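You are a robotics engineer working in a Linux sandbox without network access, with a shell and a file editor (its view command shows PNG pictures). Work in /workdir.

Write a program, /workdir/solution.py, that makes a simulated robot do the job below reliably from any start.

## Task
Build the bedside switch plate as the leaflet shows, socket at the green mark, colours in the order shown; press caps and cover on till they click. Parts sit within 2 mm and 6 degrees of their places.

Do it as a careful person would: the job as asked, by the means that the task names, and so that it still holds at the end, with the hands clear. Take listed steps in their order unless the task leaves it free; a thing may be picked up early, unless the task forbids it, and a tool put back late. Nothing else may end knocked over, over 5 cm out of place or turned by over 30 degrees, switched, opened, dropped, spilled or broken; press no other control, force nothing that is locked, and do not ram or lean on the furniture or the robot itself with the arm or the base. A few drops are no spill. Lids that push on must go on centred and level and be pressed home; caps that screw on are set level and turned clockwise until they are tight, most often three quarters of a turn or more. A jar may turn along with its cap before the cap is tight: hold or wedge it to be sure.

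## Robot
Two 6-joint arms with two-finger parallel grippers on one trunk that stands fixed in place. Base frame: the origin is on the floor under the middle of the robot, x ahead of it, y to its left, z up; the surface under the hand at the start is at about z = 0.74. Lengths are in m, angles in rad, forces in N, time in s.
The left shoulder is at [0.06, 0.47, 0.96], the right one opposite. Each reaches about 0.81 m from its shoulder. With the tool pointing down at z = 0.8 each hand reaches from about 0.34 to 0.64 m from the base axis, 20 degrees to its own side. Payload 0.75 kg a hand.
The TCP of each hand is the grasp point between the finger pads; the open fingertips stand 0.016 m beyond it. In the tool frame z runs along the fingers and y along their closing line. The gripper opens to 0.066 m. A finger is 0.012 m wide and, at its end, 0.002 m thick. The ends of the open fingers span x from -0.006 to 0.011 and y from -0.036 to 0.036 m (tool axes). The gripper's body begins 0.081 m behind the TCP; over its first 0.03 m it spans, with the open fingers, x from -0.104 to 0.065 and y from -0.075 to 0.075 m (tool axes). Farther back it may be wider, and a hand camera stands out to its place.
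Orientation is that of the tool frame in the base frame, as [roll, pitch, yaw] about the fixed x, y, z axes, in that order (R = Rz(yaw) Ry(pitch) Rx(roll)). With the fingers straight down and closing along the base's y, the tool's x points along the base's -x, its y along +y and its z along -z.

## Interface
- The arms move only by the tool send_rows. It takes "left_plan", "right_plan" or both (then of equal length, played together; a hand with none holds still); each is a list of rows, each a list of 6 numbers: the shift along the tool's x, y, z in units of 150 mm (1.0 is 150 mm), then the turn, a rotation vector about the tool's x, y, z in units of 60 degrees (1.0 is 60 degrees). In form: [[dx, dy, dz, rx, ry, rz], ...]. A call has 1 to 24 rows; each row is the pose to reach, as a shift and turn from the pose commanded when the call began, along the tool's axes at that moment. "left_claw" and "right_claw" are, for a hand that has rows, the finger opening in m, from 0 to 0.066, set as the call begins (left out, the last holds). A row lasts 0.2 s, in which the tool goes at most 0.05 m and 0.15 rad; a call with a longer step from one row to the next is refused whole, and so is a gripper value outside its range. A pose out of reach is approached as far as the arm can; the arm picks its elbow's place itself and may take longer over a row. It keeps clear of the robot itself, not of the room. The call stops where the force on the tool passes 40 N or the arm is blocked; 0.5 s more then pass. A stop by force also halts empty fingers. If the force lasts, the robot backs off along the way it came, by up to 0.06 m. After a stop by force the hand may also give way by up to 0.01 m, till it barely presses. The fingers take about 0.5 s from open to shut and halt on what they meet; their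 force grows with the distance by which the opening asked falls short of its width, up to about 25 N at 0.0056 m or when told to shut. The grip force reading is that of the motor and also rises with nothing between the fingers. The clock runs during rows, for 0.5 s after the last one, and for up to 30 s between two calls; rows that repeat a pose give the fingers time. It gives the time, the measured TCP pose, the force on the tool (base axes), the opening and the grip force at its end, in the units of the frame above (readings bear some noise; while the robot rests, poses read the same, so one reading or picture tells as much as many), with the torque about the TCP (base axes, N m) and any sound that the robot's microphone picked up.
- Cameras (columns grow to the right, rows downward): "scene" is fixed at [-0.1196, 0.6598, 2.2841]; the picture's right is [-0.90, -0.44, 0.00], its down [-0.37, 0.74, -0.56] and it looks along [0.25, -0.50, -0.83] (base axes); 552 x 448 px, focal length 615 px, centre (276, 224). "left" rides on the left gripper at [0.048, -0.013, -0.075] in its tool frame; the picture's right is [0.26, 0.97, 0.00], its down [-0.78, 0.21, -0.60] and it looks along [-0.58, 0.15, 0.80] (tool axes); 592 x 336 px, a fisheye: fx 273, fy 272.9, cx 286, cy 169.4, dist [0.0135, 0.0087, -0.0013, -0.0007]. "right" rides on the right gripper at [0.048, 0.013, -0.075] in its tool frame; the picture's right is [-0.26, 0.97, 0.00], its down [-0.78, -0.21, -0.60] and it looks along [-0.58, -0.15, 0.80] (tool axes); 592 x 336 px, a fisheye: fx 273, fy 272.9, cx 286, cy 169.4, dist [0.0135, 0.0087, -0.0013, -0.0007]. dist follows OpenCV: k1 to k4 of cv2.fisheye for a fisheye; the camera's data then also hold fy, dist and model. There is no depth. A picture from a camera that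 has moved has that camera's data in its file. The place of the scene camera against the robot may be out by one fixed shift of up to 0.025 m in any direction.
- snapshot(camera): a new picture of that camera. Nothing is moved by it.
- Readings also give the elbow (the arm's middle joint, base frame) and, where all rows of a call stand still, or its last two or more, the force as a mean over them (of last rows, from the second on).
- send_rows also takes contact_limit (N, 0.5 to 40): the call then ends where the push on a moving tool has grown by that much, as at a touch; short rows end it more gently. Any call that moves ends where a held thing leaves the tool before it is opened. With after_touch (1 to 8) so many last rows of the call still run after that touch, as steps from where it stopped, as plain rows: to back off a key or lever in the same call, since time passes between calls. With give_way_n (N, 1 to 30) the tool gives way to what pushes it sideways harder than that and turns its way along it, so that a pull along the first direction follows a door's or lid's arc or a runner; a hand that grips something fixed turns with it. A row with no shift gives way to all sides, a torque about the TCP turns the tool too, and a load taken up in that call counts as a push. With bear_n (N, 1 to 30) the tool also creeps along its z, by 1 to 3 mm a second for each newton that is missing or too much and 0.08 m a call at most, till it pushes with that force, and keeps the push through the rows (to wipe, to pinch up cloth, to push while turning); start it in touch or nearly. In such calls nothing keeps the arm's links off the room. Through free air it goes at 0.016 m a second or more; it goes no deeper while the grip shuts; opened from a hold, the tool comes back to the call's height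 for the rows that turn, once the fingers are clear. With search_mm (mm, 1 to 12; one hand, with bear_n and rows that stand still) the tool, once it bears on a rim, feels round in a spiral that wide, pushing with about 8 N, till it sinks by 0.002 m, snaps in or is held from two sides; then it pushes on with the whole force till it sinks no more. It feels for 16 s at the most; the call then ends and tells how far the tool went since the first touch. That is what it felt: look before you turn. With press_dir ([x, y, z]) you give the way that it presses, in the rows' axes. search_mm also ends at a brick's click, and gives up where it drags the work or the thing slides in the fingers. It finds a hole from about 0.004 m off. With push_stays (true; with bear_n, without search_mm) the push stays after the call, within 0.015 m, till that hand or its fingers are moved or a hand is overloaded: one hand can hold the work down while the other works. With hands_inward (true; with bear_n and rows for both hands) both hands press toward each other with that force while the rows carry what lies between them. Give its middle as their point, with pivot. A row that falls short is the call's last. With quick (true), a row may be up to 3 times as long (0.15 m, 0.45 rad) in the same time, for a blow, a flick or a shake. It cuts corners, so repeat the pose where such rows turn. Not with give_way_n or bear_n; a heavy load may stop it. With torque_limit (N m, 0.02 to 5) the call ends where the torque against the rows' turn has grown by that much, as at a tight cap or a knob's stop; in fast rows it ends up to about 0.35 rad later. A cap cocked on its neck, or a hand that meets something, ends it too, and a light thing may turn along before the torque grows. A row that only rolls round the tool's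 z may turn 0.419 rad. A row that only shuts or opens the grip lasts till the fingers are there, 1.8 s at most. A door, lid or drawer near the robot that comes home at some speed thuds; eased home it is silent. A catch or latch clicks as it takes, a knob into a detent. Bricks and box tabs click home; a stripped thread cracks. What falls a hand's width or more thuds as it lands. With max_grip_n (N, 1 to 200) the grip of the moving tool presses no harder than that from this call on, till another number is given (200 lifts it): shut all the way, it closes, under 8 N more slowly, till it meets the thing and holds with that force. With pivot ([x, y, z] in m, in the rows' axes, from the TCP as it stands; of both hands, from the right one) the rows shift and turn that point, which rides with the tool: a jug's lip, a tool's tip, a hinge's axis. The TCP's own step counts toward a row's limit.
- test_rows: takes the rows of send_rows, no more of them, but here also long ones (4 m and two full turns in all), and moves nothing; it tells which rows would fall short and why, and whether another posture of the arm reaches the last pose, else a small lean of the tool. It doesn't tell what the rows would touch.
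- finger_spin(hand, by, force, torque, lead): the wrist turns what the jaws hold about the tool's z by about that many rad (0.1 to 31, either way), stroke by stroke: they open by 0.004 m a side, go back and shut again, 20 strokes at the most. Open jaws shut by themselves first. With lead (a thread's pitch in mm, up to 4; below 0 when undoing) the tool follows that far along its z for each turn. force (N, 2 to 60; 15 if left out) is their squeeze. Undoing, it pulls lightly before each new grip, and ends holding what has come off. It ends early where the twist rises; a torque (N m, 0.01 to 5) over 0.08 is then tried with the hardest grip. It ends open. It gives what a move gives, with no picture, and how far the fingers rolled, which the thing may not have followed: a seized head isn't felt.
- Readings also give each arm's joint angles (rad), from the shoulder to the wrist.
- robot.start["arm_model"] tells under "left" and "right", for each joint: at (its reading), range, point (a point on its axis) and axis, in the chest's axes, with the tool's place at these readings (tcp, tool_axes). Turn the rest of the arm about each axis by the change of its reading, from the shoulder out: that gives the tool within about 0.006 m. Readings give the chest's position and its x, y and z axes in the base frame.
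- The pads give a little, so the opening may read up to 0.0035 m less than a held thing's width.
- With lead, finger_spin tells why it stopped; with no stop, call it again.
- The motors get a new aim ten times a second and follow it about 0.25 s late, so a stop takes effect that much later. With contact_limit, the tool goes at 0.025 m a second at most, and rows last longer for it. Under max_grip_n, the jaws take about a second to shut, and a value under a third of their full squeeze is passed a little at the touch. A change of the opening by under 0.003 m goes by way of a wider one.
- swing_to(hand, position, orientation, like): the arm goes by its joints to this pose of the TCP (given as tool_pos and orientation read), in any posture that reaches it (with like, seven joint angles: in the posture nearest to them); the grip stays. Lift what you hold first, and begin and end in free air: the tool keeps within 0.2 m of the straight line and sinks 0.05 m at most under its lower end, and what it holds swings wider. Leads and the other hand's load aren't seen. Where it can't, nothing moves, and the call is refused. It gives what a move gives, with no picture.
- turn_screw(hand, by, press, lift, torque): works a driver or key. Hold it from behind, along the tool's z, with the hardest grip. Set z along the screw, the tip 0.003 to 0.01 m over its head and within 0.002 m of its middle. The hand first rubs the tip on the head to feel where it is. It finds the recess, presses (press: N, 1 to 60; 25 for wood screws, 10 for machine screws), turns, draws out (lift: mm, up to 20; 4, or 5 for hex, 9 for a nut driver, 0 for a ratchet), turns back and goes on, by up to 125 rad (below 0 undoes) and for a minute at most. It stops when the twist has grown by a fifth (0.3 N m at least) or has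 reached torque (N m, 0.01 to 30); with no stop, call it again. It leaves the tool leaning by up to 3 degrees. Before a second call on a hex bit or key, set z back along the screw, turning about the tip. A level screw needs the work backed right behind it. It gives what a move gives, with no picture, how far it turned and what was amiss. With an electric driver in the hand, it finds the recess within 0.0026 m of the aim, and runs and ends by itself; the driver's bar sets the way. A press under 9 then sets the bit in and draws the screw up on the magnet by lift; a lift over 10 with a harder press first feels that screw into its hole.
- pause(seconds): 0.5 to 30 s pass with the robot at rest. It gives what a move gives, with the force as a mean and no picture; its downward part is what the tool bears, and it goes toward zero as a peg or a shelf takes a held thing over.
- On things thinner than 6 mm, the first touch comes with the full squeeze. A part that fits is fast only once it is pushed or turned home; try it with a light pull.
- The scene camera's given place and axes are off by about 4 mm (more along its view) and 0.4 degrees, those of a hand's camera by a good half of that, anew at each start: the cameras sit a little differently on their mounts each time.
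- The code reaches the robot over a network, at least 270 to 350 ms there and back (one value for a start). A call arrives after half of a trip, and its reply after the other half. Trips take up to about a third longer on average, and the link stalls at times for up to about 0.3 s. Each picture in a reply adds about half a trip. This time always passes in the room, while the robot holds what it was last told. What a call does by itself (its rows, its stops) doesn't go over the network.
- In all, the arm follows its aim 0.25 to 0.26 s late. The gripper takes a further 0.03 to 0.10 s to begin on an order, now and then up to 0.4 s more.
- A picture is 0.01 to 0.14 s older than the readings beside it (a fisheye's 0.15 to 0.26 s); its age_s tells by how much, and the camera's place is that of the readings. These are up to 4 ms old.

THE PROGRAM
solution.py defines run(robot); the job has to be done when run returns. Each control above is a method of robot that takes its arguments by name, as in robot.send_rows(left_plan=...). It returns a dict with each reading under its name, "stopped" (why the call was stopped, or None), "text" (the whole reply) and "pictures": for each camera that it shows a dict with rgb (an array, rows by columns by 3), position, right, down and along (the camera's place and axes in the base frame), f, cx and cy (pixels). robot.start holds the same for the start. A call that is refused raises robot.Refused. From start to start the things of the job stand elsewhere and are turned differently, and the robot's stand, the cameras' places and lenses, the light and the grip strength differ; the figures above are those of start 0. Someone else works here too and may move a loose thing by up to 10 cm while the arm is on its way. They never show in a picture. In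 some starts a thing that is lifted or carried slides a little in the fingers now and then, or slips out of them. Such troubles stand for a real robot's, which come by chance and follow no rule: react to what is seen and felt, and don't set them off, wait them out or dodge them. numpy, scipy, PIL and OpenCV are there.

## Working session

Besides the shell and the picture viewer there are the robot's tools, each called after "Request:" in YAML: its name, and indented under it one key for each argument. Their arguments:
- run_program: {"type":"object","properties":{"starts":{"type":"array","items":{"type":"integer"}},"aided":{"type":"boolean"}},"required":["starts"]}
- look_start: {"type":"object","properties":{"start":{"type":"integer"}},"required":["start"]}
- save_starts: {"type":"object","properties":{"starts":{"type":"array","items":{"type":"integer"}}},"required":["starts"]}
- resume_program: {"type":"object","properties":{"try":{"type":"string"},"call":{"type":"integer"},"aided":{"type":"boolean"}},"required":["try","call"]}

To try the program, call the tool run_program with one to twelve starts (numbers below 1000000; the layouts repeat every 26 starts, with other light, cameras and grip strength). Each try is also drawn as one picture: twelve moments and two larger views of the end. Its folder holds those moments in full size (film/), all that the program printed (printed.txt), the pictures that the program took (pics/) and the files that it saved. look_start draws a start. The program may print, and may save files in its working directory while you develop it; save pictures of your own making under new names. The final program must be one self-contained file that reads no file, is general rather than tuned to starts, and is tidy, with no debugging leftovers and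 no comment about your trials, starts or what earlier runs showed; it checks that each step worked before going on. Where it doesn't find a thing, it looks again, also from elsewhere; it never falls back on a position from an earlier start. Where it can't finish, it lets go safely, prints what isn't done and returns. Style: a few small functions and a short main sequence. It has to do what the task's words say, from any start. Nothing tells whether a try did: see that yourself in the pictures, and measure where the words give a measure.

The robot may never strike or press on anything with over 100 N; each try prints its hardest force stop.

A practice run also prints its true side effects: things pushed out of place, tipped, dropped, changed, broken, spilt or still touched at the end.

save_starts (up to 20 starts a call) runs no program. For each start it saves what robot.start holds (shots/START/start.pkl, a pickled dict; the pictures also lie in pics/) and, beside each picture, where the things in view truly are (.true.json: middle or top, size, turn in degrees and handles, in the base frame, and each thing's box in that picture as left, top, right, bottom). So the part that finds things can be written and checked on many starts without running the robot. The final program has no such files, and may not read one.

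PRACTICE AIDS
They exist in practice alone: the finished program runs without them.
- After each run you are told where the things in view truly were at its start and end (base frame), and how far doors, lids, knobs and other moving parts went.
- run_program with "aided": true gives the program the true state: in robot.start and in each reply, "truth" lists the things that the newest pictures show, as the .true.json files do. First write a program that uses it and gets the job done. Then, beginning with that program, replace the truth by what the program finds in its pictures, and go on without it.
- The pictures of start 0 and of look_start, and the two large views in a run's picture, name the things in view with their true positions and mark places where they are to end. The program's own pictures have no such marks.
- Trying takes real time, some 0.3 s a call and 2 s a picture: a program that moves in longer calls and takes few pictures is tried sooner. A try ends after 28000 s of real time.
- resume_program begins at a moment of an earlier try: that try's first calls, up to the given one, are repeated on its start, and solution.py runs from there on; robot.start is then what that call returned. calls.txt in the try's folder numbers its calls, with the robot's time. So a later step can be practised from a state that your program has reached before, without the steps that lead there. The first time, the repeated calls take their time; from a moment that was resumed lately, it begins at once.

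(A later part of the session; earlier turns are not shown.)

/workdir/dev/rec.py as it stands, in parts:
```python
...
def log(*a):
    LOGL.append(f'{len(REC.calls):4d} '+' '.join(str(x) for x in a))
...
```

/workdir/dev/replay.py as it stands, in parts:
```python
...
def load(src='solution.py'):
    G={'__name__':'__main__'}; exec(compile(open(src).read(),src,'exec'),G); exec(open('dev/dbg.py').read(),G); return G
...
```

```bash
cd /workdir && cat dev/build.sh dev/m3.py dev/hooks.py dev/rec.py; cat tmp/v.sh tmp/s.py
```

```text
#!/bin/bash
# build.sh final | build.sh NAME (dev main dev/NAME.py)
cd /workdir
cat dev/p[1-9]_*.py > tmp/all.py
if [ "$1" = final ]; then cp tmp/all.py solution.py; else cat tmp/all.py dev/rec.py dev/hooks.py dev/$1.py > solution.py; echo "run=recorded(run)" >> solution.py; fi
python3 -m py_compile solution.py && wc -l solution.py

def _rec(o,b):
    if b.busy.load:
        REC.pause(seconds=1.0);b.busy.read(REC.calls[-1][2])
        for c in ('left','right','scene'):
            REC.snapshot(camera=c);DATA.append(dict(kind='extra'))
    log('NOTE recover');return o(b)
_fn('recover',_rec)
def _po(o,b,part,*a):
    r=o(b,part,*a);log('NOTE','p',part.name[:3],int(r));return r
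_fn('press_on',_po)
def _si(o,views,part,*a):
    r=o(views,part,*a);log('SIGHT',part.name,' '.join('%d'%(100*s)+fmt(gap(np.eye(4),f)[[0,1,5]]*U[[0,1,5]],0) for s,f in sorted(r,key=lambda r:-r[0])[:14]));return r
_fn('sightings',_si)
def _fs(o,views,box):
    r=o(views,box);log('SHEET',r and fmt(np.r_[(inv(box)@r[0][1])[:2,3]*1e3,yaw_of(inv(box)@r[0][1])/DEG],0));return r
_fn('find_sheet',_fs)
def _run(o,robot):
    o(robot);REC.snapshot(camera='scene') if type(REC.robot).__name__!='Offline' else 0
_fn('run',_run)

def _fn(name,fn):
    orig=globals()[name]; globals()[name]=lambda *a,**k: fn(orig,*a,**k)
LAST={};DATA=[];FITS=[]
def _fit(o,s,shape,frame,*a,**k):
    r=o(s,shape,frame,*a,**k); FITS.append(r); return r
_wrap(View,'fit',_fit)
def _look2(o,s,*a,**k):
    v=o(s,*a,**k); FITS.clear()
    DATA.append(dict(kind='look',call=v.n,side=s.side,camera=v.camera,tool=s.tool,opening=s.opening,box=B.box,
        parts=[(p.pose,p.seated) for p in B.parts],error=s.error.copy())); return v
_wrap(Arm,'look',_look2)
def _after(name):
    def f(o,bench,*a,**k):
        arm=next((x for x in a if isinstance(x,Arm)),bench.right);part=next((x for x in a if isinstance(x,Part)),arm.load)
        prior=part.pose;held=arm.held;n=len(DATA)
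        try: return o(bench,*a,**k)
        finally:
          if len(DATA)>n and FITS:
            if name=='track': prior=arm.tool@held
            if name=='check_seated': prior=bench.box@part.seat
            r=max(FITS,key=lambda r:r[1]+(r[0] is part.pose))
            if name=='track': r=FITS[-1] if FITS[-1][1]>FITS[-2][1]+.05 else FITS[-2]
            DATA[-1].update(kind=name,part=bench.parts.index(part),prior=prior,result=r,args=[x for x in a if np.isscalar(x)])
            log(name,'%.2f '%r[1]+fmt(gap(np.eye(4),inv(prior)@r[0])*U))
    return f
for n in ('locate','track','check_seated'): _fn(n,_after(n))
def _pick(o,b,part,arm,hold,width):
    log('PICK',part.name,arm.side,fmt(gap(np.eye(4),part.pose)*U,0),'z',fmt((part.pose@hold)[:3,2],3),width); return o(b,part,arm,hold,width)
_fn('pick',_pick)
def _survey(o,b,*a,**k):
    t=time.time(); n=len(DATA); r=o(b,*a,**k)
    for d in DATA[n:]: d.update(kind='survey',group=n)
    log('SURVEY','%.0fs'%(time.time()-t),'; '.join(p.name[:8]+fmt(gap(np.eye(4),p.pose)[[0,1,5]]*U[[0,1,5]],0) for p in b.parts if p.pose is not None and not p.seated)); return r
_fn('survey',_survey)
def _tr(o,s,*a):
    log('TROUBLE',*a); o(s,*a)
_wrap(Trouble,'__init__',_tr)
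def _bi(o,s,*a):
    global B
    B=s; o(s,*a)
_wrap(Bench,'__init__',_bi)
def _dump(o,s):
    o(s); pickle.dump(DATA,open('data.pkl','wb'))
_wrap(Rec,'dump',_dump)

# ---- dev only: recorder
import pickle, traceback, time, os
U=np.r_[[1e3]*3,[57.3]*3]
def fmt(v,n=1): return '['+' '.join(f'{a:.{n}f}' for a in np.ravel(v))+']'
LOGL=[]
def log(*a):
    LOGL.append(f'{len(REC.calls):4d} '+' '.join(str(x) for x in a))
class Rec:
    def __init__(s,robot):
        s.robot=robot; s.start=robot.start; s.Refused=robot.Refused; s.calls=[]
    def __getattr__(s,name):
        def call(**kw):
            r=getattr(s.robot,name)(**kw)
            d=dict(r); d['pictures']={c:{k:v for k,v in p.items() if k!='rgb'} for c,p in (r.get('pictures') or {}).items()}
            s.calls.append((name,kw,d))
            ex=[l for l in r['text'].split('\n') if l.strip() and not l.startswith(('left_','right_','chest','t:','left joints allow','right joints allow'))]
            if name!='snapshot' and ex: log('TEXT',ex)
            return r
        return call
    def dump(s):
        pickle.dump((s.start,s.calls),open('log.pkl','wb')); open('dev.txt','w').write('\n'.join(LOGL)+'\n')
def recorded(main):
    def run(robot):
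        global REC
        REC=Rec(robot)
        try: main(REC)
        except Exception as e: log(traceback.format_exc()); print('EXC',repr(e)[:150])
        if type(robot).__name__!='Offline': REC.dump()
    return run
def _wrap(cls,name,fn):
    orig=getattr(cls,name)
    setattr(cls,name,lambda s,*a,**k: fn(orig,s,*a,**k))
def _cal(o,s,view,lm,*a,**k):
    t=s.tool; m=o(s,view,lm,*a,**k); log('cal',s.side,'%.2f'%m,fmt(gap(t,s.tool)*U),fmt(s.error*1e3,0)); return m
_wrap(Arm,'calibrate',_cal)
def _move(o,s,*t,**k):
    r=o(s,*t,**k); log('move',s.side[0],fmt(t[-1][:3,3]*1e3),'miss',fmt(gap(t[-1],s.tool)*U),'F',fmt(s.reply[s.side+'_contact_force'],0),'o%.1f'%(s.opening*1e3)); return r
_wrap(Arm,'move',_move)
VIEWS=[]
def _look(o,s,*a,**k):
    off=type(REC.robot).__name__=='Offline'
    if off: s.read(REC.robot.sync())
    v=o(s,*a,**k); v.n=REC.robot.i if off else len(REC.calls); v.side=s.side
    if off: VIEWS.append(v); del VIEWS[:-40]
    return v
_wrap(Arm,'look',_look)
def _align(o,s,things,centre,cov,blockers=(),*a,**k):
    r=o(s,things,centre,cov,blockers,*a,**k); M=about(centre,r[0])
    s.__dict__.setdefault('fits',[]).append(([(sh,M@f) for sh,f in things],list(blockers),s.camera,r[1],r[0])); del s.fits[:-3]; return r
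_wrap(View,'align',_align)
#!/bin/bash
sed -E 's/(cal [a-z]+ [0-9.]+ \[[^]]*\]).*/\1/; s/-?\b0\.0\b/0/g; s/\b0\././g' $1/dev.txt | grep -E '^ *[0-9]+ ' | cut -c1-${2:-200}
# compact summary of runs: per pick one line
import sys,re,numpy as np
for d in sys.argv[1:]:
    print('==',d);line='';low=1
    for l in open(d+'/dev.txt'):
        m=re.match(r' *(\d+) (\w+) ?(.*)',l)
        if not m:
            if 'Error' in l: line+=' '+l.strip()[:150]
            continue
        n,k,r=m.groups()
        v=[np.array(x.split(),float) for x in re.findall(r'\[([-0-9. ]+)\]',r)]
        if k=='PICK':
            print(line);w=r.split(' [')[0].split();line=f'{n} {w[0][:5]}{w[1][:1].upper()} {w[-1][0]}{np.degrees(np.arccos(-v[1][2])):.0f}'
        elif k in('locate','track','check_seated') and v:
            q=float(r.split()[0]);big=np.abs(v[0][:3]).max()>(4 if k=='locate' else 1.9) or np.abs(v[0][3:]).max()>2.5
            line+=' '+k[0]+f'{q*100:.0f}'+(str(np.round(v[0]).astype(int).tolist()).replace(' ','') if big else '')
        elif k=='TEXT': line+=' <'+re.sub(r"[\[\]']|heard: ",'',r)[:110]+'>'
        elif k=='TROUBLE': line+=' !!'+r[:80]
        elif k=='SURVEY': line+=f' SURVEY({len(v)})'
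        elif k=='NOTE': line+=' {'+r[:150]+'}'
    print(line)
```

```bash
cd /workdir && tmp/v.sh runs/015_start55 200 | grep -v ' cal ' | sed -n 1,110p
```

```text
   3 move l [282.7 180.0 976.6] miss [1.0 .2 .1 .1 0 -.1] F [-6 10 -3] o66.1
   4 move r [434.7 -190.0 986.6] miss [-.3 -.6 -1.8 0 .3 0] F [-15 -11 -5] o66.1
   6 move r [427.8 -35.8 921.6] miss [-.2 -.3 -1.6 -.2 0 0] F [-19 -23 -4] o66.1
   8 move r [473.4 -187.2 876.6] miss [-1.5 .4 -4.9 -.1 .6 .1] F [18 14 -2] o66.1
  10 move r [427.8 -375.9 921.6] miss [.5 0 2.1 0 -.3 0] F [15 4 -3] o66.1
  12 move r [528.1 -276.1 866.6] miss [.4 .7 -.2 -.1 .2 .1] F [-18 -8 -0] o66.1
  13 SHEET [84 134 -2]
  14 move r [415.9 -393.2 876.6] miss [.1 -.3 2.2 0 -.2 .2] F [15 4 -2] o66.1
  15 move l [392.3 -38.4 966.5] miss [-.4 -.1 -3.0 .4 .1 -.2] F [-12 21 -4] o66.1
  17 move l [399.9 40.2 876.8] miss [-.9 1.1 -6.0 .5 .3 .1] F [3 -5 3] o66.1
  19 move l [279.9 38.6 921.6] miss [-.2 0 -4.6 .5 0 0] F [6 -13 -3] o66.1
  21 move l [282.6 128.5 921.6] miss [0 -.4 1.7 -.3 -.2 -.2] F [7 -14 -1] o66.1
  23 move l [362.5 126.2 921.6] miss [.7 .8 3.1 -.5 -.1 -.1] F [-10 11 -2] o66.1
  25 move l [359.9 36.2 921.6] miss [-.1 .5 -.1 -.1 .3 -.1] F [-11 16 -3] o66.1
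  27 move l [438.4 33.9 921.8] miss [-.9 -.1 0 -.1 .1 .1] F [-17 21 -5] o66.1
  29 move l [442.5 123.9 921.6] miss [-1.2 .7 -3.3 .1 .6 .2] F [16 -16 1] o66.1
  31 move l [522.5 121.5 921.6] miss [.2 .2 -.4 0 0 -.1] F [-23 16 -4] o66.1
  33 move l [512.6 31.8 921.2] miss [-1.1 -1.0 -5.1 .3 .5 .3] F [6 -6 -4] o66.1
  35 move l [582.3 29.7 918.6] miss [-.2 -2.7 -.4 -.1 .1 -.2] F [-17 20 0] o66.1
  37 move l [591.6 119.5 921.5] miss [-1.8 .9 -3.0 .3 .4 .1] F [1 -2 -6] o66.1
  38 SIGHT grid frame 38[348 -22 -85] 21[346 -0 -85] 21[352 -67 -85] 20[355 -21 -85] 19[350 -44 -85]
  38 SIGHT socket module 47[650 36 -103]
  38 SIGHT switch module 50[547 185 -90] 44[579 91 -106] 42[425 169 -91] 40[475 27 -99] 40[496 121 -63] 34[470 27 -98] 21[548 176 -86]
  38 SIGHT lamp module 53[568 26 -68]
  38 SURVEY 217s grid fra[348 -22 -85]; socket m[650 36 -103]; switch m[547 185 -90]; switch m[579 91 -106]; switch m[425 169 -91]; switch m[475 27 -99]; switch m[496 121 -63]; lamp mod[568 26 -68]
  39 move l [305.5 227.9 926.6] miss [1.1 -.5 5.4 -.9 -1.0 .5] F [9 -10 -1] o66.1
  40 move r [267.0 -401.2 921.6] miss [.9 .4 3.1 .3 -1.1 -.1] F [10 4 -2] o66.1
  42 move r [264.4 -491.2 921.6] miss [-1.9 .2 2.0 .1 -.3 -.2] F [-10 2 -4] o66.1
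  44 move r [344.4 -493.5 921.6] miss [.1 .4 .7 0 -.1 -.5] F [-12 -0 -2] o66.1
  46 move r [347.0 -403.6 921.6] miss [.4 -.3 -.4 0 .1 .1] F [-11 -3 -2] o66.1
  48 move r [427.0 -405.9 921.6] miss [-.8 .6 -1.3 -.1 .1 -.2] F [-14 -2 -2] o66.1
  50 move r [424.3 -495.9 921.6] miss [2.4 .7 -2.3 -.1 -.1 .3] F [2 -0 -6] o66.1
  52 move r [504.3 -498.2 921.6] miss [.4 -.2 -1.3 -.1 .1 0] F [-17 1 -2] o66.1
  54 move r [506.9 -408.3 921.6] miss [0 .9 .1 .1 .2 .1] F [-7 -2 1] o66.1
  56 move r [577.5 -410.3 921.7] miss [-1.2 -2.6 -.5 0 .4 -.3] F [-17 -2 -0] o66.1
  58 move r [574.9 -500.3 921.7] miss [.7 .8 -4.9 -.1 .3 .2] F [11 1 1] o66.1
  59 SIGHT socket face 45[539 -467 -69] 32[534 -470 -158]
  59 SIGHT red rocker 43[403 -540 -88] 43[403 -540 -88]
  59 SIGHT black rocker 52[553 -373 -87] 47[438 -401 -92] 24[549 -464 -158]
  59 SIGHT white rocker 43[321 -477 -85]
  59 SIGHT blue rocker 50[501 -573 -111]
  59 SIGHT orange lens 50[438 -442 -82]
  59 SIGHT cover plate 34[332 -324 -95] 23[335 -294 -95] 20[683 -364 -94] 20[683 -379 -95] 19[682 -379 -94]
  59 SURVEY 226s grid fra[348 -22 -85]; socket m[650 36 -103]; switch m[547 185 -90]; switch m[579 91 -106]; switch m[425 169 -91]; switch m[475 27 -99]; switch m[496 121 -63]; lamp mod[568 26 -68]; s
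  59 PICK grid frame right [348 -22 753 -0 -0 -85] z [-.001 -.001 -1.000] 46.199999999999996
  60 move r [350.5 -21.8 823.3] miss [.3 .1 -1.2 0 -.1 -.2] F [-11 -18 1] o66.1
  61 locate .90 [.6 .4 -.6 -.1 .1 0]
  62 move r [351.0 -22.5 787.7] miss [-.5 .1 -.8 -.1 .2 -.1] F [-1 0 4] o55.1
  63 locate .90 [.1 -.2 .2 0 .1 0]
  64 move r [350.8 -22.5 767.8] miss [.5 .2 .8 .1 -.1 .1] F [3 3 4] o55.1
  66 move r [351.6 -22.4 780.1] miss [-2.0 -2.7 -10.4 -.7 .7 .1] F [1 3 -8] o45.2
  67 track .87 [-.2 .6 -.1 .4 .1 -.2]
  68 move r [533.6 -189.1 839.0] miss [-.1 -1.3 -.2 -.1 .3 .3] F [-22 -12 -1] o45.2
  69 track .87 [.1 0 .1 0 0 0]
  70 move r [533.6 -189.0 826.9] miss [-.1 -1.1 -1.3 -.1 .2 .2] F [3 1 4] o45.2
  71 track .90 [-.1 -.1 0 0 0 0]
  72 move r [533.7 -189.2 818.9] miss [.1 .1 -.1 -.1 .1 .2] F [0 -1 5] o45.2
  73 track .89 [.2 .2 -.3 0 0 0]
  74 move r [533.6 -189.0 808.8] miss [.6 .1 1.8 -.1 -.2 -.1] F [4 3 6] o45.2
  75 move r [534.1 -188.8 803.3] miss [.4 0 5.5 .2 -.3 -.1] F [11 6 16] o45.2
  76 move r [534.6 -188.9 808.8] miss [-.2 0 .2 0 .1 0] F [12 8 4] o45.2
  78 move r [534.9 -188.5 840.9] miss [-1.5 -.7 -9.5 -.5 1.0 .1] F [-2 -1 -8] o54.2
  80 check_seated .90 [-.3 .7 1.2 -.4 -.1 -.2]
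  80 PICK socket module left [650 36 740 -0 -0 -103] z [.800 -.181 -.572] 44.0
  81 move r [415.9 -393.2 876.6] miss [1.2 .3 2.7 -.1 -.6 -.2] F [14 4 -2] o66.1
  82 move l [594.0 49.0 806.0] miss [2.1 -2.4 6.2 -.5 -.7 -.4] F [-7 6 6] o66.1
  83 locate .86 [-.7 -.4 1.8 .8 .4 .7]
  84 move l [621.1 43.0 787.3] miss [.3 -.1 .2 -.4 0 .1] F [-12 14 8] o53.1
  85 locate .85 [-.3 .1 .3 .4 .2 .6]
  86 move l [637.2 39.6 776.3] miss [-.1 .3 -.4 -.1 .1 .1] F [-15 15 8] o53.1
  88 move l [638.0 40.2 787.7] miss [-1.8 3.3 -11.1 .7 .8 .4] F [12 -12 -10] o42.9
  89 track .57 [-.1 1.4 .2 .2 .3 .1]
  90 move l [404.2 -45.0 786.1] miss [-.7 -.8 0 -.2 .2 -.2] F [-5 18 6] o42.9
  91 track .74 [.1 -.8 -1.0 -1.5 0 .2]
  92 move l [404.1 -44.9 771.8] miss [1.2 -.5 3.6 .3 -.2 -.5] F [0 -1 8] o42.9
  93 move l [405.4 -45.4 775.4] miss [0 -.1 0 .1 0 -.3] F [0 -4 -2] o42.9
  95 move l [388.8 -44.8 798.6] miss [.3 2.0 -3.4 .5 .1 -.1] F [5 -14 -9] o51.9
  95 PICK socket module right [417 -45 740 -0 -0 -92] z [.004 .139 -.990] 30.0
  96 move l [305.5 227.9 926.6] miss [.4 -.4 6.5 -.7 -.8 -.1] F [8 -10 -2] o65.8
  97 move r [416.6 -52.8 838.9] miss [-.4 -.1 1.3 0 0 -.2] F [-14 -16 0] o66.1
  98 locate .76 [-1.0 -3.9 -1.4 -.1 0 -1.7]
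  99 move r [412.9 -46.8 802.8] miss [.2 -.2 1.5 .3 -.2 .2] F [3 2 5] o48.1
 100 locate .69 [-.3 .3 .5 -.1 0 -.4]
 101 move r [413.5 -43.7 783.5] miss [-1.2 -.7 -.4 0 0 -.2] F [-9 -12 4] o48.1
 102 TROUBLE the fingers did not close on it
 102 NOTE recover
 104 move r [411.9 -43.3 818.1] miss [-1.2 -2.1 -7.7 -.8 .6 .2] F [-2 -2 -8] o51.9
 105 PICK socket module right [413 -44 739 -0 0 -94] z [.010 .207 -.978] 30.0
 106 move r [412.8 -56.3 837.6] miss [-1.2 -.7 -6.3 -.5 .5 .1] F [15 16 -4] o65.8
 107 locate .82 [-.8 -1.7 -.4 .1 .2 -.1]
 108 move r [411.3 -48.3 802.9] miss [.4 .9 -.1 .1 -.1 0] F [-7 -8 4] o47.8
 109 locate .70 [.1 .1 .2 0 .1 .3]
 110 move r [411.7 -44.2 783.6] miss [-1.1 -.9 -2.2 0 .2 .2] F [-11 -13 4] o47.8
 111 TROUBLE the fingers did not close on it
 111 NOTE recover
 113 move r [411.5 -43.4 816.6] miss [-1.6 -2.1 -7.4 -.8 .7 .2] F [-2 -2 -8] o51.9
 114 PICK socket module right [412 -43 739 0 0 -93] z [.013 .213 -.977] 30.0
 115 move r [411.0 -55.9 837.3] miss [-1.2 -1.0 -6.1 -.5 .7 0] F [14 16 -6] o65.8
 116 locate .82 [.1 0 0 0 .1 -.3]
 117 move r [411.4 -48.8 803.1] miss [-1.0 -1.1 -1.9 -.3 .3 .1] F [-10 -13 4] o47.8
 118 locate .71 [-1.3 .3 1.0 0 .1 -.1]
 119 move r [412.0 -43.3 784.5] miss [1.6 .5 -1.1 .1 -.1 -.1] F [-14 -15 2] o47.8
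 120 TROUBLE the fingers did not close on it
 120 NOTE recover
 122 move r [413.3 -41.7 818.4] miss [-1.1 -1.2 -6.8 -.5 .6 -.2] F [2 2 -9] o51.9
 123 PICK socket module right [412 -42 740 0 0 -94] z [.015 .217 -.976] 30.0
 124 move r [411.2 -55.2 838.2] miss [-1.1 -2.2 -6.4 -.5 .5 .4] F [12 15 -5] o65.8
 125 locate .76 [0 1.2 -.2 -.1 .2 -.3]
 126 move r [412.9 -47.9 803.8] miss [-.7 -.4 -1.8 -.2 .2 0] F [-12 -13 4] o47.8
 127 locate .69 [-.5 .1 .5 -.1 -.2 .1]
```

```bash
cd /workdir && python3 tmp/s.py runs/015_start67 runs/015_start57 runs/015_start64 | cut -c1-330; grep -h SHEET runs/015_*/dev.txt | tr '\n' ';'; grep -h TROUBLE runs/015_*/dev.txt | cut -c6- | sort | uniq -c
```

```text
== runs/015_start67
 SURVEY(8) SURVEY(16)
59 gridF r0 l91 l90 t88 t91 t91 t90 c91[-1,0,3,0,0,0]
80 sockeM l25 l66 l58 t55 t51
95 sockeM r0 l69 l71 !!the fingers did not close on it {recover}
105 sockeM r0 l75[1,7,1,0,0,0] l71 !!the fingers did not close on it {recover}
114 sockeM r0 l76 l73 !!the fingers did not close on it {recover}
123 sockeM r3 l78 l75 !!the fingers did not close on it {recover}
132 sockeM r3 l74 l73 !!the fingers did not close on it {recover}
141 sockeM r3 l75 l74 !!the fingers did not close on it {recover}
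150 sockeM r3 l77 l70 t72 t69 t69 t72 c69
171 switcM l10 l76 l58 t72 t68
186 switcM r0 l81 l80 !!the fingers did not close on it {recover}
196 switcM r0 l78 l80 !!the fingers did not close on it {recover}
205 switcM r0 l80 l81 t74 t80 t78 t77 c77
226 switcM l10 !!it is not where it was seen l17[-1,-27,0,0,0,-81] {recover} SURVEY(13)
252 switcM l0 l69 l71 t72 t71
266 switcM r0 l80 l79 t74 t77 t79 t77 t77 t75 c76
293 switcM r8 l82 l69 !!the fingers did not close on it {recover}
302 switcM r10 l80 l76 t79 t74 t78 t79 t75 t76 c72
328 switcM l10 l69 l69 t71 t70
343 switcM r0 l81 l75 !!the fingers did not close on it {recover}
353 switcM r0 l80 l82 !!the fingers did not close on it {recover}
362 switcM r3 l79 l78 t77 t74 t78 t75 c75
383 switcM l0 l70 l74 t67 t71
398 switcM r0 l85 l78 !!the fingers did not close on it {recover}
408 switcM r0 l78 l82 !!the fingers did not close on it {recover}
417 switcM r0 l80 l79 !!the fingers did not close on it {recover}
426 switcM r0 l76 l78 !!the fingers did not close on it {recover}
435 switcM r0 l79 l79 !!the fingers did not close on it {recover}
444 switcM r0 l76 l77 t75 t75 t77 t78 c81
465 lampM l35 l78 l76 t70 t74
480 lampM r0 l81 l79 t75 t78 t76 t76 c83
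502 sockeF r4 l82 l69 t65 t68 t66 t61 <snap>
521 redR r0 l70 l67 t61 t63 t64 t58 <snap>
540 blackR r4 l76[-6,0,-1,0,0,0] l73 t76 t80 t80 t76 <snap>
559 whiteR r0 l88 l88 t82 t90 t86 t92 <snap>
578 blueR r0 l92 l94 t82 t92 t88 t85 <snap>
597 blackR r0 l71 l67 t79 t73 t78 t75 <snap> <pop> {p soc 0} {p red 0} {p bla 0} {p whi 0} {p blu 0} <snap> {p bla 1}
639 orangL r0 l90 l81 t87 t92 t89 t93 <snap>
658 coverP r0 l89 l86 t81 <pop> t80[-3,0,0,2,8,1] t81 t82 {p cov 0} {p cov 0} {p cov 0} {p cov 0} !!it did not click {recover}
695 coverP r0 !!it is not where it was seen l72[76,1,-2,-1,-1,0] {recover}
700 coverP r0 l59 l63 !!the fingers did not close on it {recover}
709 coverP r0 !!it is not where it was seen l65[-39,102,-4,-1,2,-4] {recover}
714 coverP r0 l47[-6,13,2,0,0,-1] !!it is not where it was seen l36 {recover} SURVEY(0) SURVEY(0) SURVEY(1)
786 coverP r0 <"right hand out of reach, approached as far as the arm can: row 22 (row 22: the arm would meet the robots body> !!the right arm stopped: out of reach {recover}
790 coverP r0 <"right hand out of reach, approached as far as the arm can: row 3 (row 3: the arm would meet the robots body; > !!the right arm stopped: out of reach
== runs/015_start57
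 SURVEY(8) SURVEY(16)
59 gridF r0 l90 l89 t85 t89 t89 t90 c92
80 sockeM l0 l71[-2,-5,0,0,0,0] l68 t65 t56
95 sockeM r0 l66[2,6,3,0,0,-1] l72 t75 t70 t68 t65 t65 t69 t70 t72 t67 t65 t72 t68 t71 t67 c80
142 switcM l10 l60 l63 t71 t71
157 switcM r0 l77 l75 !!the fingers did not close on it {recover}
167 switcM r0 l76 l80 !!the fingers did not close on it {recover}
176 switcM r3 l76 l79 !!the fingers did not close on it {recover}
185 switcM r3 l76 l79 !!the fingers did not close on it {recover}
194 switcM r3 l78 l83 !!the fingers did not close on it {recover}
203 switcM r3 l79 l79 t72 t77 t76 t76 c79
224 switcM l5 l67 l65 t73 t69
239 switcM r0 l80 l82 t75 t78 t78 t76 t78 t78 t77 t75 c78
271 switcM r12 l80 l76 !!the fingers did not close on it {recover}
280 switcM r13 l84 l78 t75 t77 t82 t80 c76
301 switcM l10 l61[1,-2,1,0,0,-4] l66 t71 t69
315 switcM r0 l76 l83 t73 t76 t76 t76 c81
337 switcM l0 l60[-1,-4,1,0,1,4] l61 t63 t64
352 switcM r0 l76[2,4,0,0,1,0] l79 t73 t76 t76 t74 c79
374 lampM r30 l86 l75 t74 t75
389 lampM r0 l75 l82 t74 t74 t77 t74 c79
410 sockeF r0 l78 !!it is not where it was seen l13 {recover} SURVEY(8)
437 sockeF r25 l81 l77 t73 t68
452 sockeF r0 l74 l65 t63 t67 t61 t68 <snap>
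471 redR r0 l68 l62 t59 t68 t64 t61 <snap>
489 blackR r0 l74 l63 t78 t70 t76 t74 <snap>
508 whiteR r0 l88 l84 t84 t89 t92 t85 <snap>
527 blueR r4 l78 l77 t77 t90 t88 t83 <snap>
546 blackR r0 l66 l69 t76 t77 t75 t76 <snap>
565 orangL r0 l88 l85 t86 t93 t94 t86 <snap>
583 coverP r0 l87 l86 t80 t81 t83 t82 <snap> {p cov 1}
== runs/015_start64
 SURVEY(8) SURVEY(16)
59 gridF r0 l91 l89 t88 t89 t90 t92 c92[-1,1,2,0,0,0]
80 sockeM l20 l72 l69 t59[2,0,1,0,0,0] t61
95 sockeM r12 l80 !!it is not where it was seen l20 {recover} SURVEY(15)
124 sockeM r12 l72 l66 t58 t62 t56 t57 c79
146 switcM l25 l73 l62 t68 t63
161 switcM r4 l76 l76 !!the fingers did not close on it {recover}
171 switcM r6 l78 l80 !!the fingers did not close on it {recover}
180 switcM r6 l80 l78 !!the fingers did not close on it {recover}
189 switcM r7 l77 l77 t76 t79 t78 t78 c81
210 switcM l25 l66 l62 t69 t59
225 switcM r0 l81[3,4,0,0,1,6] l81 t77 t80 t78 t78 c80
247 switcM r20 l75 l78 t79 t78
261 switcM r0 l80 l80 t77 t73 t74[-1,0,-2,0,0,0] t75 c83
282 switcM l20 l79 l74 t79 t77
297 switcM r0 l83 l78 t77 t76 t76 t79 c77
319 switcM l30 l67 l73 t68 t68
333 switcM r0 l82 l77 t77 t75[0,0,-3,0,0,0] t78 t74 c77
355 lampM l45 l78 l75 t63 t66
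370 lampM r0 l84 l80 t77 t75 t74 t74 c84
392 sockeF r25 l86[-6,2,2,0,0,0] l81 t76 t78
406 sockeF r8 l74[0,-4,-1,0,0,-1] l71[4,-1,0,0,0,0] t62 t65 t61 t62 t58[0,0,1,0,-4,0] t62 <snap> <pop> <snap> {p soc 1}
433 redR r0 l68 l64 t58 t67 t66 t65 <snap>
451 blackR r0 l70 l68 t62 t78 t76 t79 <snap>
470 whiteR r4 l95 l91 t85 t86 t90 t88 t89 t88 <snap>
493 blueR r0 l92 l85 t83 t91 t90 t87 <snap>
512 blackR r0 l77 l67 t72 t80 t72 t74 <snap>
530 orangL r0 l89 l82 t90 t94 t95 t78 <snap>
549 coverP r0 l88 l87 t86 <stopped in row 8 (right hand): the held thing left the tool; the commanded pose is now the measured one> !!the right arm stopped: stopped in row 8 (right hand): the held thing left the to {recover} SURVEY(1)
585 coverP r0 l87 l88 t86 t81 t81 t81 <snap> {p cov 1}
  13 SHEET [56 118 -5];  13 SHEET [84 134 -2];  13 SHEET [47 113 7];  13 SHEET [-116 133 1];  13 SHEET [-17 106 -7];  13 SHEET [-33 99 3];  13 SHEET [126 129 6];  13 SHEET [68 101 -9];  13 SHEET [-114 102 -1];  13 SHEET [90 106 -6];  13 SHEET [-40 125 -6];  13 SHEET [-15 124 -4];      1 TROUBLE it did not click
      7 TROUBLE it is not where it was seen
      1 TROUBLE out of the right arm's reach
    101 TROUBLE the fingers did not close on it
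      2 TROUBLE the right arm stopped: out of reach
      1 TROUBLE the right arm stopped: stopped in row 5 (right hand): the force on the tool passed its limit at 40 N (the readings are from after the stop); the commanded pose is now the measured one
      1 TROUBLE the right arm stopped: stopped in row 8 (right hand): the held thing left the tool; the commanded pose is now the measured one
```

```bash
cd /workdir && tmp/v.sh runs/015_start67 220 | grep -v ' cal ' | awk '$1>=597 && $1<=716' | grep -v SIGHT
```

```text
 597 move r [481.3 -208.2 851.9] miss [1.0 .7 .7 0 .1 .3] F [-3 -1 -8] o51.5
 597 PICK black rocker right [427 -372 740 -0 -0 -73] z [-.000 -.002 -1.000] 43.6
 598 move r [426.4 -369.2 814.2] miss [1.7 1.1 2.7 .1 -.5 0] F [3 1 6] o65.5
 599 locate .71 [-1.5 .2 -1.4 0 -.1 1.1]
 600 move r [426.1 -367.7 777.8] miss [-.6 -.9 -.8 -.1 .1 -.4] F [5 0 6] o61.6
 601 locate .67 [-.5 0 -.3 -.1 .3 -.8]
 602 move r [426.0 -367.4 757.5] miss [-.7 .1 -1.1 0 0 .2] F [1 0 4] o61.6
 604 move r [425.3 -367.3 768.1] miss [3.5 .5 4.2 .3 -1.0 .1] F [-2 1 -9] o42.5
 605 track .79 [-.2 -.2 .3 -.3 2.1 -.5]
 606 move r [480.3 -229.0 848.7] miss [-.6 1.2 -.1 0 .4 -.2] F [-16 -10 0] o42.5
 607 track .73 [0 -.2 -.8 0 -.4 -.1]
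 608 move r [480.5 -229.1 837.6] miss [-.4 .4 .4 0 -.2 .1] F [4 3 5] o42.5
 609 track .78 [.6 0 .9 -.1 .2 -.2]
 610 move r [480.5 -228.4 828.7] miss [-2.1 -1.5 -.8 -.2 .3 .2] F [-13 -7 2] o42.5
 611 track .75 [-.5 .2 .5 -.1 .2 -.1]
 612 move r [480.2 -228.8 817.7] miss [-.2 -.2 -.1 -.2 .2 0] F [4 2 6] o42.5
 613 TEXT ['heard: snap']
 613 move r [480.0 -228.9 811.2] miss [.6 0 4.8 .1 -.3 0] F [6 4 16] o42.5
 614 TEXT ['heard: pop']
 614 move r [480.5 -228.9 816.0] miss [.1 .3 .1 .1 -.1 0] F [0 -0 2] o42.5
 616 move r [480.6 -228.0 848.5] miss [0 .5 -1.4 .2 .1 .3] F [-2 -1 -8] o51.5
 617 move r [481.3 -107.6 849.6] miss [.5 -1.3 -3.8 -.2 .2 .1] F [-19 -17 -1] o13.7
 618 move r [481.3 -107.6 818.6] miss [1.9 -.5 9.2 .2 -.3 -.2] F [9 7 17] o13.7
 619 move r [481.3 -107.6 813.6] miss [2.3 -.3 14.2 .3 -.6 -.1] F [8 5 22] o14.4
 620 move r [481.3 -107.6 851.6] miss [-.5 -.9 -3.4 -.1 .1 0] F [-0 -1 -8] o13.7
 620 NOTE p soc 0
 621 move r [481.0 -140.9 849.6] miss [-.3 -.5 -1.7 -.2 .2 -.3] F [18 16 -2] o13.7
 622 move r [481.0 -140.9 818.6] miss [2.5 .3 9.6 .1 -.6 0] F [9 7 18] o14.0
 623 move r [481.0 -140.9 813.6] miss [3.1 .4 14.3 .3 -.8 .1] F [4 1 22] o14.8
 624 move r [481.0 -140.9 851.6] miss [1.5 .7 1.6 .1 -.1 .2] F [0 -1 -8] o13.7
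 624 NOTE p red 0
 625 move r [480.8 -163.1 849.6] miss [.7 -.1 .6 .1 -.3 0] F [18 14 -2] o13.7
 626 move r [480.8 -163.1 818.6] miss [1.0 -.1 9.3 0 -.3 -.2] F [8 4 19] o13.7
 627 move r [480.8 -163.1 813.6] miss [1.2 0 14.3 0 -.5 -.1] F [0 0 21] o14.0
 628 move r [480.8 -163.1 851.6] miss [-2.0 -1.4 -1.0 -.3 0 .1] F [-1 -2 -8] o13.7
 628 NOTE p bla 0
 629 move r [480.6 -185.3 849.6] miss [-2.8 -.3 -1.7 -.2 .2 0] F [18 12 -3] o13.7
 630 move r [480.6 -185.3 818.6] miss [.8 .3 9.7 .2 -.4 -.1] F [-13 -8 13] o14.0
 631 move r [480.6 -185.3 813.6] miss [2.1 .6 14.6 .4 -.7 0] F [-14 -10 18] o14.8
 632 move r [480.6 -185.3 851.6] miss [.7 .8 -.6 0 .1 .1] F [-0 -0 -8] o13.7
 632 NOTE p whi 0
 633 move r [480.3 -207.5 849.6] miss [2.3 .2 1.5 -.1 -.1 -.1] F [18 12 -2] o13.7
 634 move r [480.3 -207.5 818.6] miss [1.9 .7 9.4 .3 -.5 .2] F [7 2 19] o14.0
 635 move r [480.3 -207.5 813.6] miss [2.6 .8 14.4 .3 -.8 -.1] F [-1 -0 22] o14.8
 636 move r [480.3 -207.5 851.6] miss [1.0 1.3 1.1 .2 -.2 .4] F [1 1 -8] o13.7
 636 NOTE p blu 0
 637 move r [480.1 -229.7 849.6] miss [1.9 -.2 2.3 .3 -.4 .2] F [15 10 -2] o13.7
 638 TEXT ['heard: snap']
 638 move r [480.1 -229.7 818.6] miss [1.2 -.5 9.3 0 -.6 0] F [-1 -2 18] o14.4
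 639 move r [480.1 -229.7 851.6] miss [-.4 .2 -.2 -.1 -.1 -.2] F [-3 -1 -9] o13.7
 639 NOTE p bla 1
 639 PICK orange lens right [527 -460 740 -0 0 -84] z [-.000 .000 -1.000] 43.6
 640 move r [526.4 -457.3 814.5] miss [2.8 .2 .8 .2 -.1 .1] F [-16 0 3] o65.5
 641 locate .90 [-1.7 -.4 -1.3 0 0 -.3]
 642 move r [525.9 -455.6 778.2] miss [2.2 1.2 2.1 -.1 -.4 0] F [4 -1 6] o61.6
 643 locate .81 [.2 -.1 .5 0 0 -.5]
 644 move r [525.8 -455.9 758.7] miss [1.0 .4 3.2 .2 -.3 -.4] F [5 0 5] o61.6
 646 move r [527.0 -455.5 773.5] miss [-2.0 .8 -1.7 -.1 .6 .2] F [2 0 -8] o42.5
 647 track .87 [.7 0 1.5 .3 -1.5 .5]
 648 move r [480.1 -251.5 852.0] miss [-1.5 -.5 -1.2 0 .3 .1] F [-5 -3 -6] o42.5
 649 track .92 [-.5 -.2 -.5 0 1.3 .2]
 650 move r [480.3 -251.5 840.4] miss [.5 -.5 2.6 .3 -.2 0] F [-12 -6 3] o42.5
 651 track .89 [.1 0 -.3 0 -.4 0]
 652 move r [480.3 -251.5 832.7] miss [-.8 .2 -.1 .1 -.1 -.3] F [2 2 5] o42.5
 653 track .93 [.3 0 .3 0 -.4 0]
 654 move r [480.3 -251.4 822.0] miss [-.9 -.7 -.2 0 .2 .3] F [-0 1 6] o42.5
 655 TEXT ['heard: snap']
 655 move r [479.4 -252.0 815.5] miss [1.1 .1 5.8 .1 -.3 0] F [-1 0 14] o42.5
 656 move r [480.6 -251.9 821.3] miss [0 .2 -.1 0 0 0] F [1 1 -2] o42.5
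 658 move r [480.7 -252.5 853.4] miss [.7 -.1 1.1 0 .1 0] F [-3 -2 -8] o51.5
 658 PICK cover plate right [313 -335 752 -0 0 -94] z [-.006 -.004 -1.000] 21.599999999999998
 659 move r [279.1 -329.5 828.5] miss [1.3 1.5 4.7 .4 -1.0 .1] F [10 6 -4] o65.5
 660 locate .89 [.1 -1.4 -1.0 .7 .1 -.3]
 661 move r [276.9 -329.5 792.1] miss [.3 -.1 1.5 .1 -.3 -.1] F [3 3 7] o30.4
 662 locate .86 [-.8 .6 -.2 .2 0 .2]
 663 move r [277.6 -328.9 771.9] miss [-1.6 -1.7 -.2 -.3 .5 0] F [1 -1 6] o30.4
 665 move r [276.6 -329.9 783.5] miss [1.8 -.1 2.1 .4 -.4 .1] F [-3 -2 -10] o21.1
 666 track .81 [.2 -.3 .5 -.3 .1 0]
 667 TEXT ['heard: pop']
 667 move r [446.7 -174.7 855.6] miss [-1.4 -5.1 -4.8 -.5 .6 -.2] F [-14 -11 -2] o21.1
 668 track .80 [-2.7 -.3 .4 2.1 7.6 .9]
 669 move r [447.8 -174.1 844.3] miss [-.9 1.1 -2.6 .2 .3 -.1] F [-16 -14 -1] o21.1
 670 track .81 [.2 .3 0 .1 0 -.1]
 671 move r [447.5 -174.0 836.4] miss [-.8 .4 -1.1 0 .1 -.1] F [-0 2 3] o21.1
 672 track .82 [.4 .1 -.2 0 0 -.1]
 673 move r [447.4 -173.6 828.1] miss [.3 .2 .9 .1 -.1 -.3] F [4 4 6] o21.1
 674 move r [447.7 -173.4 829.0] miss [.1 -.1 -.2 -.1 -.1 .1] F [4 3 2] o21.1
 676 move r [448.8 -170.1 860.6] miss [-.9 -.7 -4.5 -.3 .3 .2] F [-2 -2 -8] o26.1
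 677 move r [480.7 -174.2 845.6] miss [1.6 -.3 1.9 0 -.1 -.4] F [-11 -6 2] o62.0
 678 move r [480.7 -174.2 814.6] miss [5.7 .6 24.0 .9 -1.7 -.3] F [6 2 31] o62.0
 679 move r [480.7 -174.2 809.6] miss [5.8 1.5 28.9 1.3 -2.1 0] F [-3 -5 34] o62.0
 680 move r [480.7 -174.2 847.6] miss [-.7 -.1 -2.4 -.1 .1 -.1] F [-5 -3 -6] o62.0
 680 NOTE p cov 0
 681 move r [481.4 -104.2 845.6] miss [-1.3 -.1 -.1 -.2 .2 -.1] F [-20 -17 -1] o62.0
 682 move r [481.4 -104.2 814.6] miss [4.6 2.6 19.8 1.1 -1.5 -1.1] F [-1 0 19] o61.6
 683 move r [481.4 -104.2 809.6] miss [5.0 4.2 21.4 1.5 -1.7 -.2] F [2 2 24] o62.0
 684 move r [481.4 -104.2 847.6] miss [-.4 -.3 -5.1 -.4 .3 0] F [-2 -1 -7] o62.0
 684 NOTE p cov 0
 685 move r [480.0 -244.2 845.6] miss [.1 .1 1.7 0 -.2 -.3] F [16 10 -3] o62.0
 686 move r [480.0 -244.2 814.6] miss [2.3 .4 19.9 .4 -.8 .4] F [-7 -4 31] o62.0
 687 move r [480.0 -244.2 809.6] miss [2.8 .4 25.0 .6 -1.6 .5] F [1 -0 39] o63.2
 688 move r [480.0 -244.2 847.6] miss [-.6 -.1 2.2 0 0 .2] F [-4 -2 -8] o62.0
 688 NOTE p cov 0
 689 move r [480.7 -174.2 845.6] miss [1.5 -.4 .1 0 -.2 -.2] F [-16 -11 1] o62.0
 690 move r [480.7 -174.2 814.6] miss [3.4 .9 15.7 .6 -1.0 .2] F [7 4 24] o62.8
 691 move r [480.7 -174.2 809.6] miss [3.7 1.2 20.7 .8 -1.3 .3] F [1 -0 30] o63.2
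 692 move r [480.7 -174.2 847.6] miss [.6 .2 -2.4 .1 -.1 .1] F [3 3 -7] o62.0
 692 NOTE p cov 0
 692 TROUBLE it did not click
 692 NOTE recover
 694 move r [480.7 -173.8 880.9] miss [-1.4 -.9 -4.1 -.3 .4 .1] F [-4 -2 -8] o65.9
 695 PICK cover plate right [481 -177 807 0 -0 -91] z [.003 -.001 -1.000] 21.599999999999998
 696 move r [446.7 -173.7 883.8] miss [-1.4 -1.5 -3.9 -.3 .2 0] F [16 11 -1] o65.9
 697 TROUBLE it is not where it was seen
 697 locate .72 [76.2 1.0 -1.6 -.6 -.9 .4]
 697 NOTE recover
 699 move r [445.4 -175.0 880.6] miss [-.1 -.7 -.1 0 0 0] F [-4 -3 -2] o65.9
 700 PICK cover plate right [481 -253 806 -1 -0 -90] z [-.008 -.016 -1.000] 21.599999999999998
 701 move r [447.6 -249.0 882.6] miss [-1.3 -1.8 -1.2 .1 .2 -.2] F [16 9 -0] o65.9
 702 locate .59 [1.5 .2 2.7 .3 -.6 .1]
 703 move r [447.4 -250.7 850.1] miss [1.3 .3 1.5 -.2 -.1 .1] F [4 2 5] o30.8
 704 locate .63 [2.2 -1.0 1.2 .2 -.1 -.9]
 705 move r [446.3 -252.8 831.3] miss [1.6 2.6 4.6 .3 -.6 .1] F [8 6 15] o30.4
 706 TROUBLE the fingers did not close on it
 706 NOTE recover
 708 move r [444.6 -250.3 867.3] miss [-.2 .6 -1.8 -.1 .2 .2] F [-4 -1 -8] o8.2
 709 PICK cover plate right [480 -257 810 -1 -1 -91] z [-.001 -.029 -1.000] 21.599999999999998
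 710 move r [446.3 -251.2 886.2] miss [.6 -2.8 -2.0 -.2 .2 0] F [2 3 -6] o65.9
 711 TROUBLE it is not where it was seen
 711 locate .65 [-38.7 102.3 -3.7 -1.3 2.2 -4.2]
 711 NOTE recover
 713 move r [447.5 -254.7 884.9] miss [1.3 -1.0 .2 .1 -.1 -.1] F [0 1 1] o65.9
 714 PICK cover plate right [583 -220 805 -1 2 -95] z [-.022 .012 -1.000] 21.599999999999998
 715 move r [551.3 -215.1 882.3] miss [-1.8 -.7 -4.6 -.1 .5 0] F [-15 -6 -1] o65.9
 716 locate .47 [-6.2 13.1 1.6 .4 -.3 -.8]
```

```bash
cd /workdir && cat tmp/a2.py; cat dev/data.py; ls runs/015_start67 runs/015_start67/film; cat runs/015_start67/printed.txt | head -20
```

```text
import sys;sys.path.insert(0,'dev')
from data import *
ims=[];sc=float(sys.argv[2]);crop=None if sys.argv[3]=='full' else (160,70,460,336)
for a in sys.argv[4:]:
    s,c=a.split(':');c=int(c)
    r=next(records(f'runs/{sys.argv[1]}_start{s}',None,lambda r:r.call>=c))
    ims.append(draw(r.view,[([(r.part.shape,r.result[0])],[])] if r.part else [],sc,crop,text=f'{r.view.n} {r.kind}',gamma=.5))
montage(ims,int(1500//ims[0].shape[1]))
# from data import *: program globals + records(run, kinds) with .view, .truth (pose of the part in my frame), .part
import sys;sys.path.insert(0,'/workdir/dev')
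from replay import *
G=load(os.environ.get('SRC','solution.py'));globals().update({k:v for k,v in G.items() if k not in('__name__','log')})
from types import SimpleNamespace as NS
def records(d,kinds=None,test=lambda r:True):
    D=pickle.load(open(d+'/data.pkl','rb'));st,calls=pickle.load(open(d+'/log.pkl','rb'))
    snaps=[c[2] for c in calls if c[0]=='snapshot']
    files=sorted((f for f in glob.glob(d+'/pics/*.png') if '/000_' not in f),key=lambda f:int(f.split('/')[-1].split('_')[0]))
    bx=[t['centre'][0]+.08 for r in [st]+snaps for t in r.get('truth') or [] if t['name']=='blue dispenser pump head']
    TB=pose((bx[0] if bx else .485,-.19,.74),(0,0,-np.pi/2))
    for i,(r,s,f) in enumerate(zip(D,snaps,files)):
        r=NS(**r);r.i=i;r.run=d.split('start')[-1]
        if r.kind=='extra' or kinds and r.kind not in kinds: continue
        P=leaflet()
        for p,(a,b) in zip(P,r.parts): p.pose,p.seated=a,b
        r.parts=P;r.part=P[r.part] if hasattr(r,'part') else None
        if not test(r): continue
        p=dict(s['pictures'][r.side]);p['rgb']=cv2.imread(f)[:,:,::-1];r.picture=p
        v=r.view=View(p,r.camera);v.mask_fingers(r.tool,r.opening);v.n=f'{r.run}:{r.call}'
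        M=np.eye(4) if r.box is None else r.box@inv(TB)
        r.all=[]
        for t in s.get('truth') or []:
            q=[q for q in P if q.name in t['name']]
            if q and 'yaw' in t: r.all.append((q[0].name,M@pose(t['centre'],(0,0,t['yaw']*DEG))@pose((0,0,-q[0].shape.height/2))))
        if r.part: r.truth=min([a for n,a in r.all if n==r.part.name],key=lambda a:norm(gap(a,r.prior)[:3]),default=None)
        r.bench=Bench.__new__(Bench);r.bench.parts=P;r.bench.box=r.box;r.bench.fixed=[(BOX,r.box)]
        yield r
def runs(p): return sorted(glob.glob('/workdir/runs/'+p+'/data.pkl')) and [f[:-9] for f in sorted(glob.glob('/workdir/runs/'+p+'/data.pkl'))]
runs/015_start67:
calls.txt
data.pkl
dev.txt
film
film.png
log.pkl
pics
printed.txt
solution.py

runs/015_start67/film:
00_0s.png
01_51s.png
02_116s.png
03_201s.png
04_282s.png
05_392s.png
06_486s.png
07_677s.png
08_929s.png
09_1148s.png
10_1344s.png
11_1447s.png
Not fitted: cover plate (the right arm stopped: out of reach).
```

```bash
cd /workdir && python3 tmp/a2.py 015 0.85 full 67:666 67:668 67:670 67:672 67:697 67:702 67:704 67:711 64:557 && python3 - <<'E'
import pickle
st,calls=pickle.load(open('/workdir/runs/015_start67/log.pkl','rb'))
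for i in (666,668,670,672,697,702,711):
    c=calls[i-1]
    print(i,c[0],[(t['name'][:12],t['centre'],t.get('yaw')) for t in c[2].get('truth') or [] if 'cover' in t['name'] or 'face' in t['name']])
E
```

```text
666 snapshot [('socket face', [0.485, -0.122, 0.805], -90.0), ('cover plate', [0.318, -0.347, 0.771], -93.0)]
668 snapshot [('socket face', [0.502, -0.122, 0.809], -85.0), ('cover plate', [0.485, -0.193, 0.835], -89.0)]
670 snapshot [('socket face', [0.502, -0.122, 0.809], -85.0), ('cover plate', [0.485, -0.189, 0.826], -90.0)]
672 snapshot [('socket face', [0.502, -0.122, 0.809], -86.0), ('cover plate', [0.485, -0.19, 0.819], -90.0)]
697 snapshot [('socket face', [0.486, -0.122, 0.807], -91.0), ('cover plate', [0.487, -0.182, 0.808], -90.0)]
702 snapshot [('socket face', [0.486, -0.122, 0.807], -91.0), ('cover plate', [0.487, -0.182, 0.808], -90.0)]
711 snapshot [('socket face', [0.485, -0.123, 0.807], -90.0), ('cover plate', [0.475, -0.181, 0.813], -88.0)]
```

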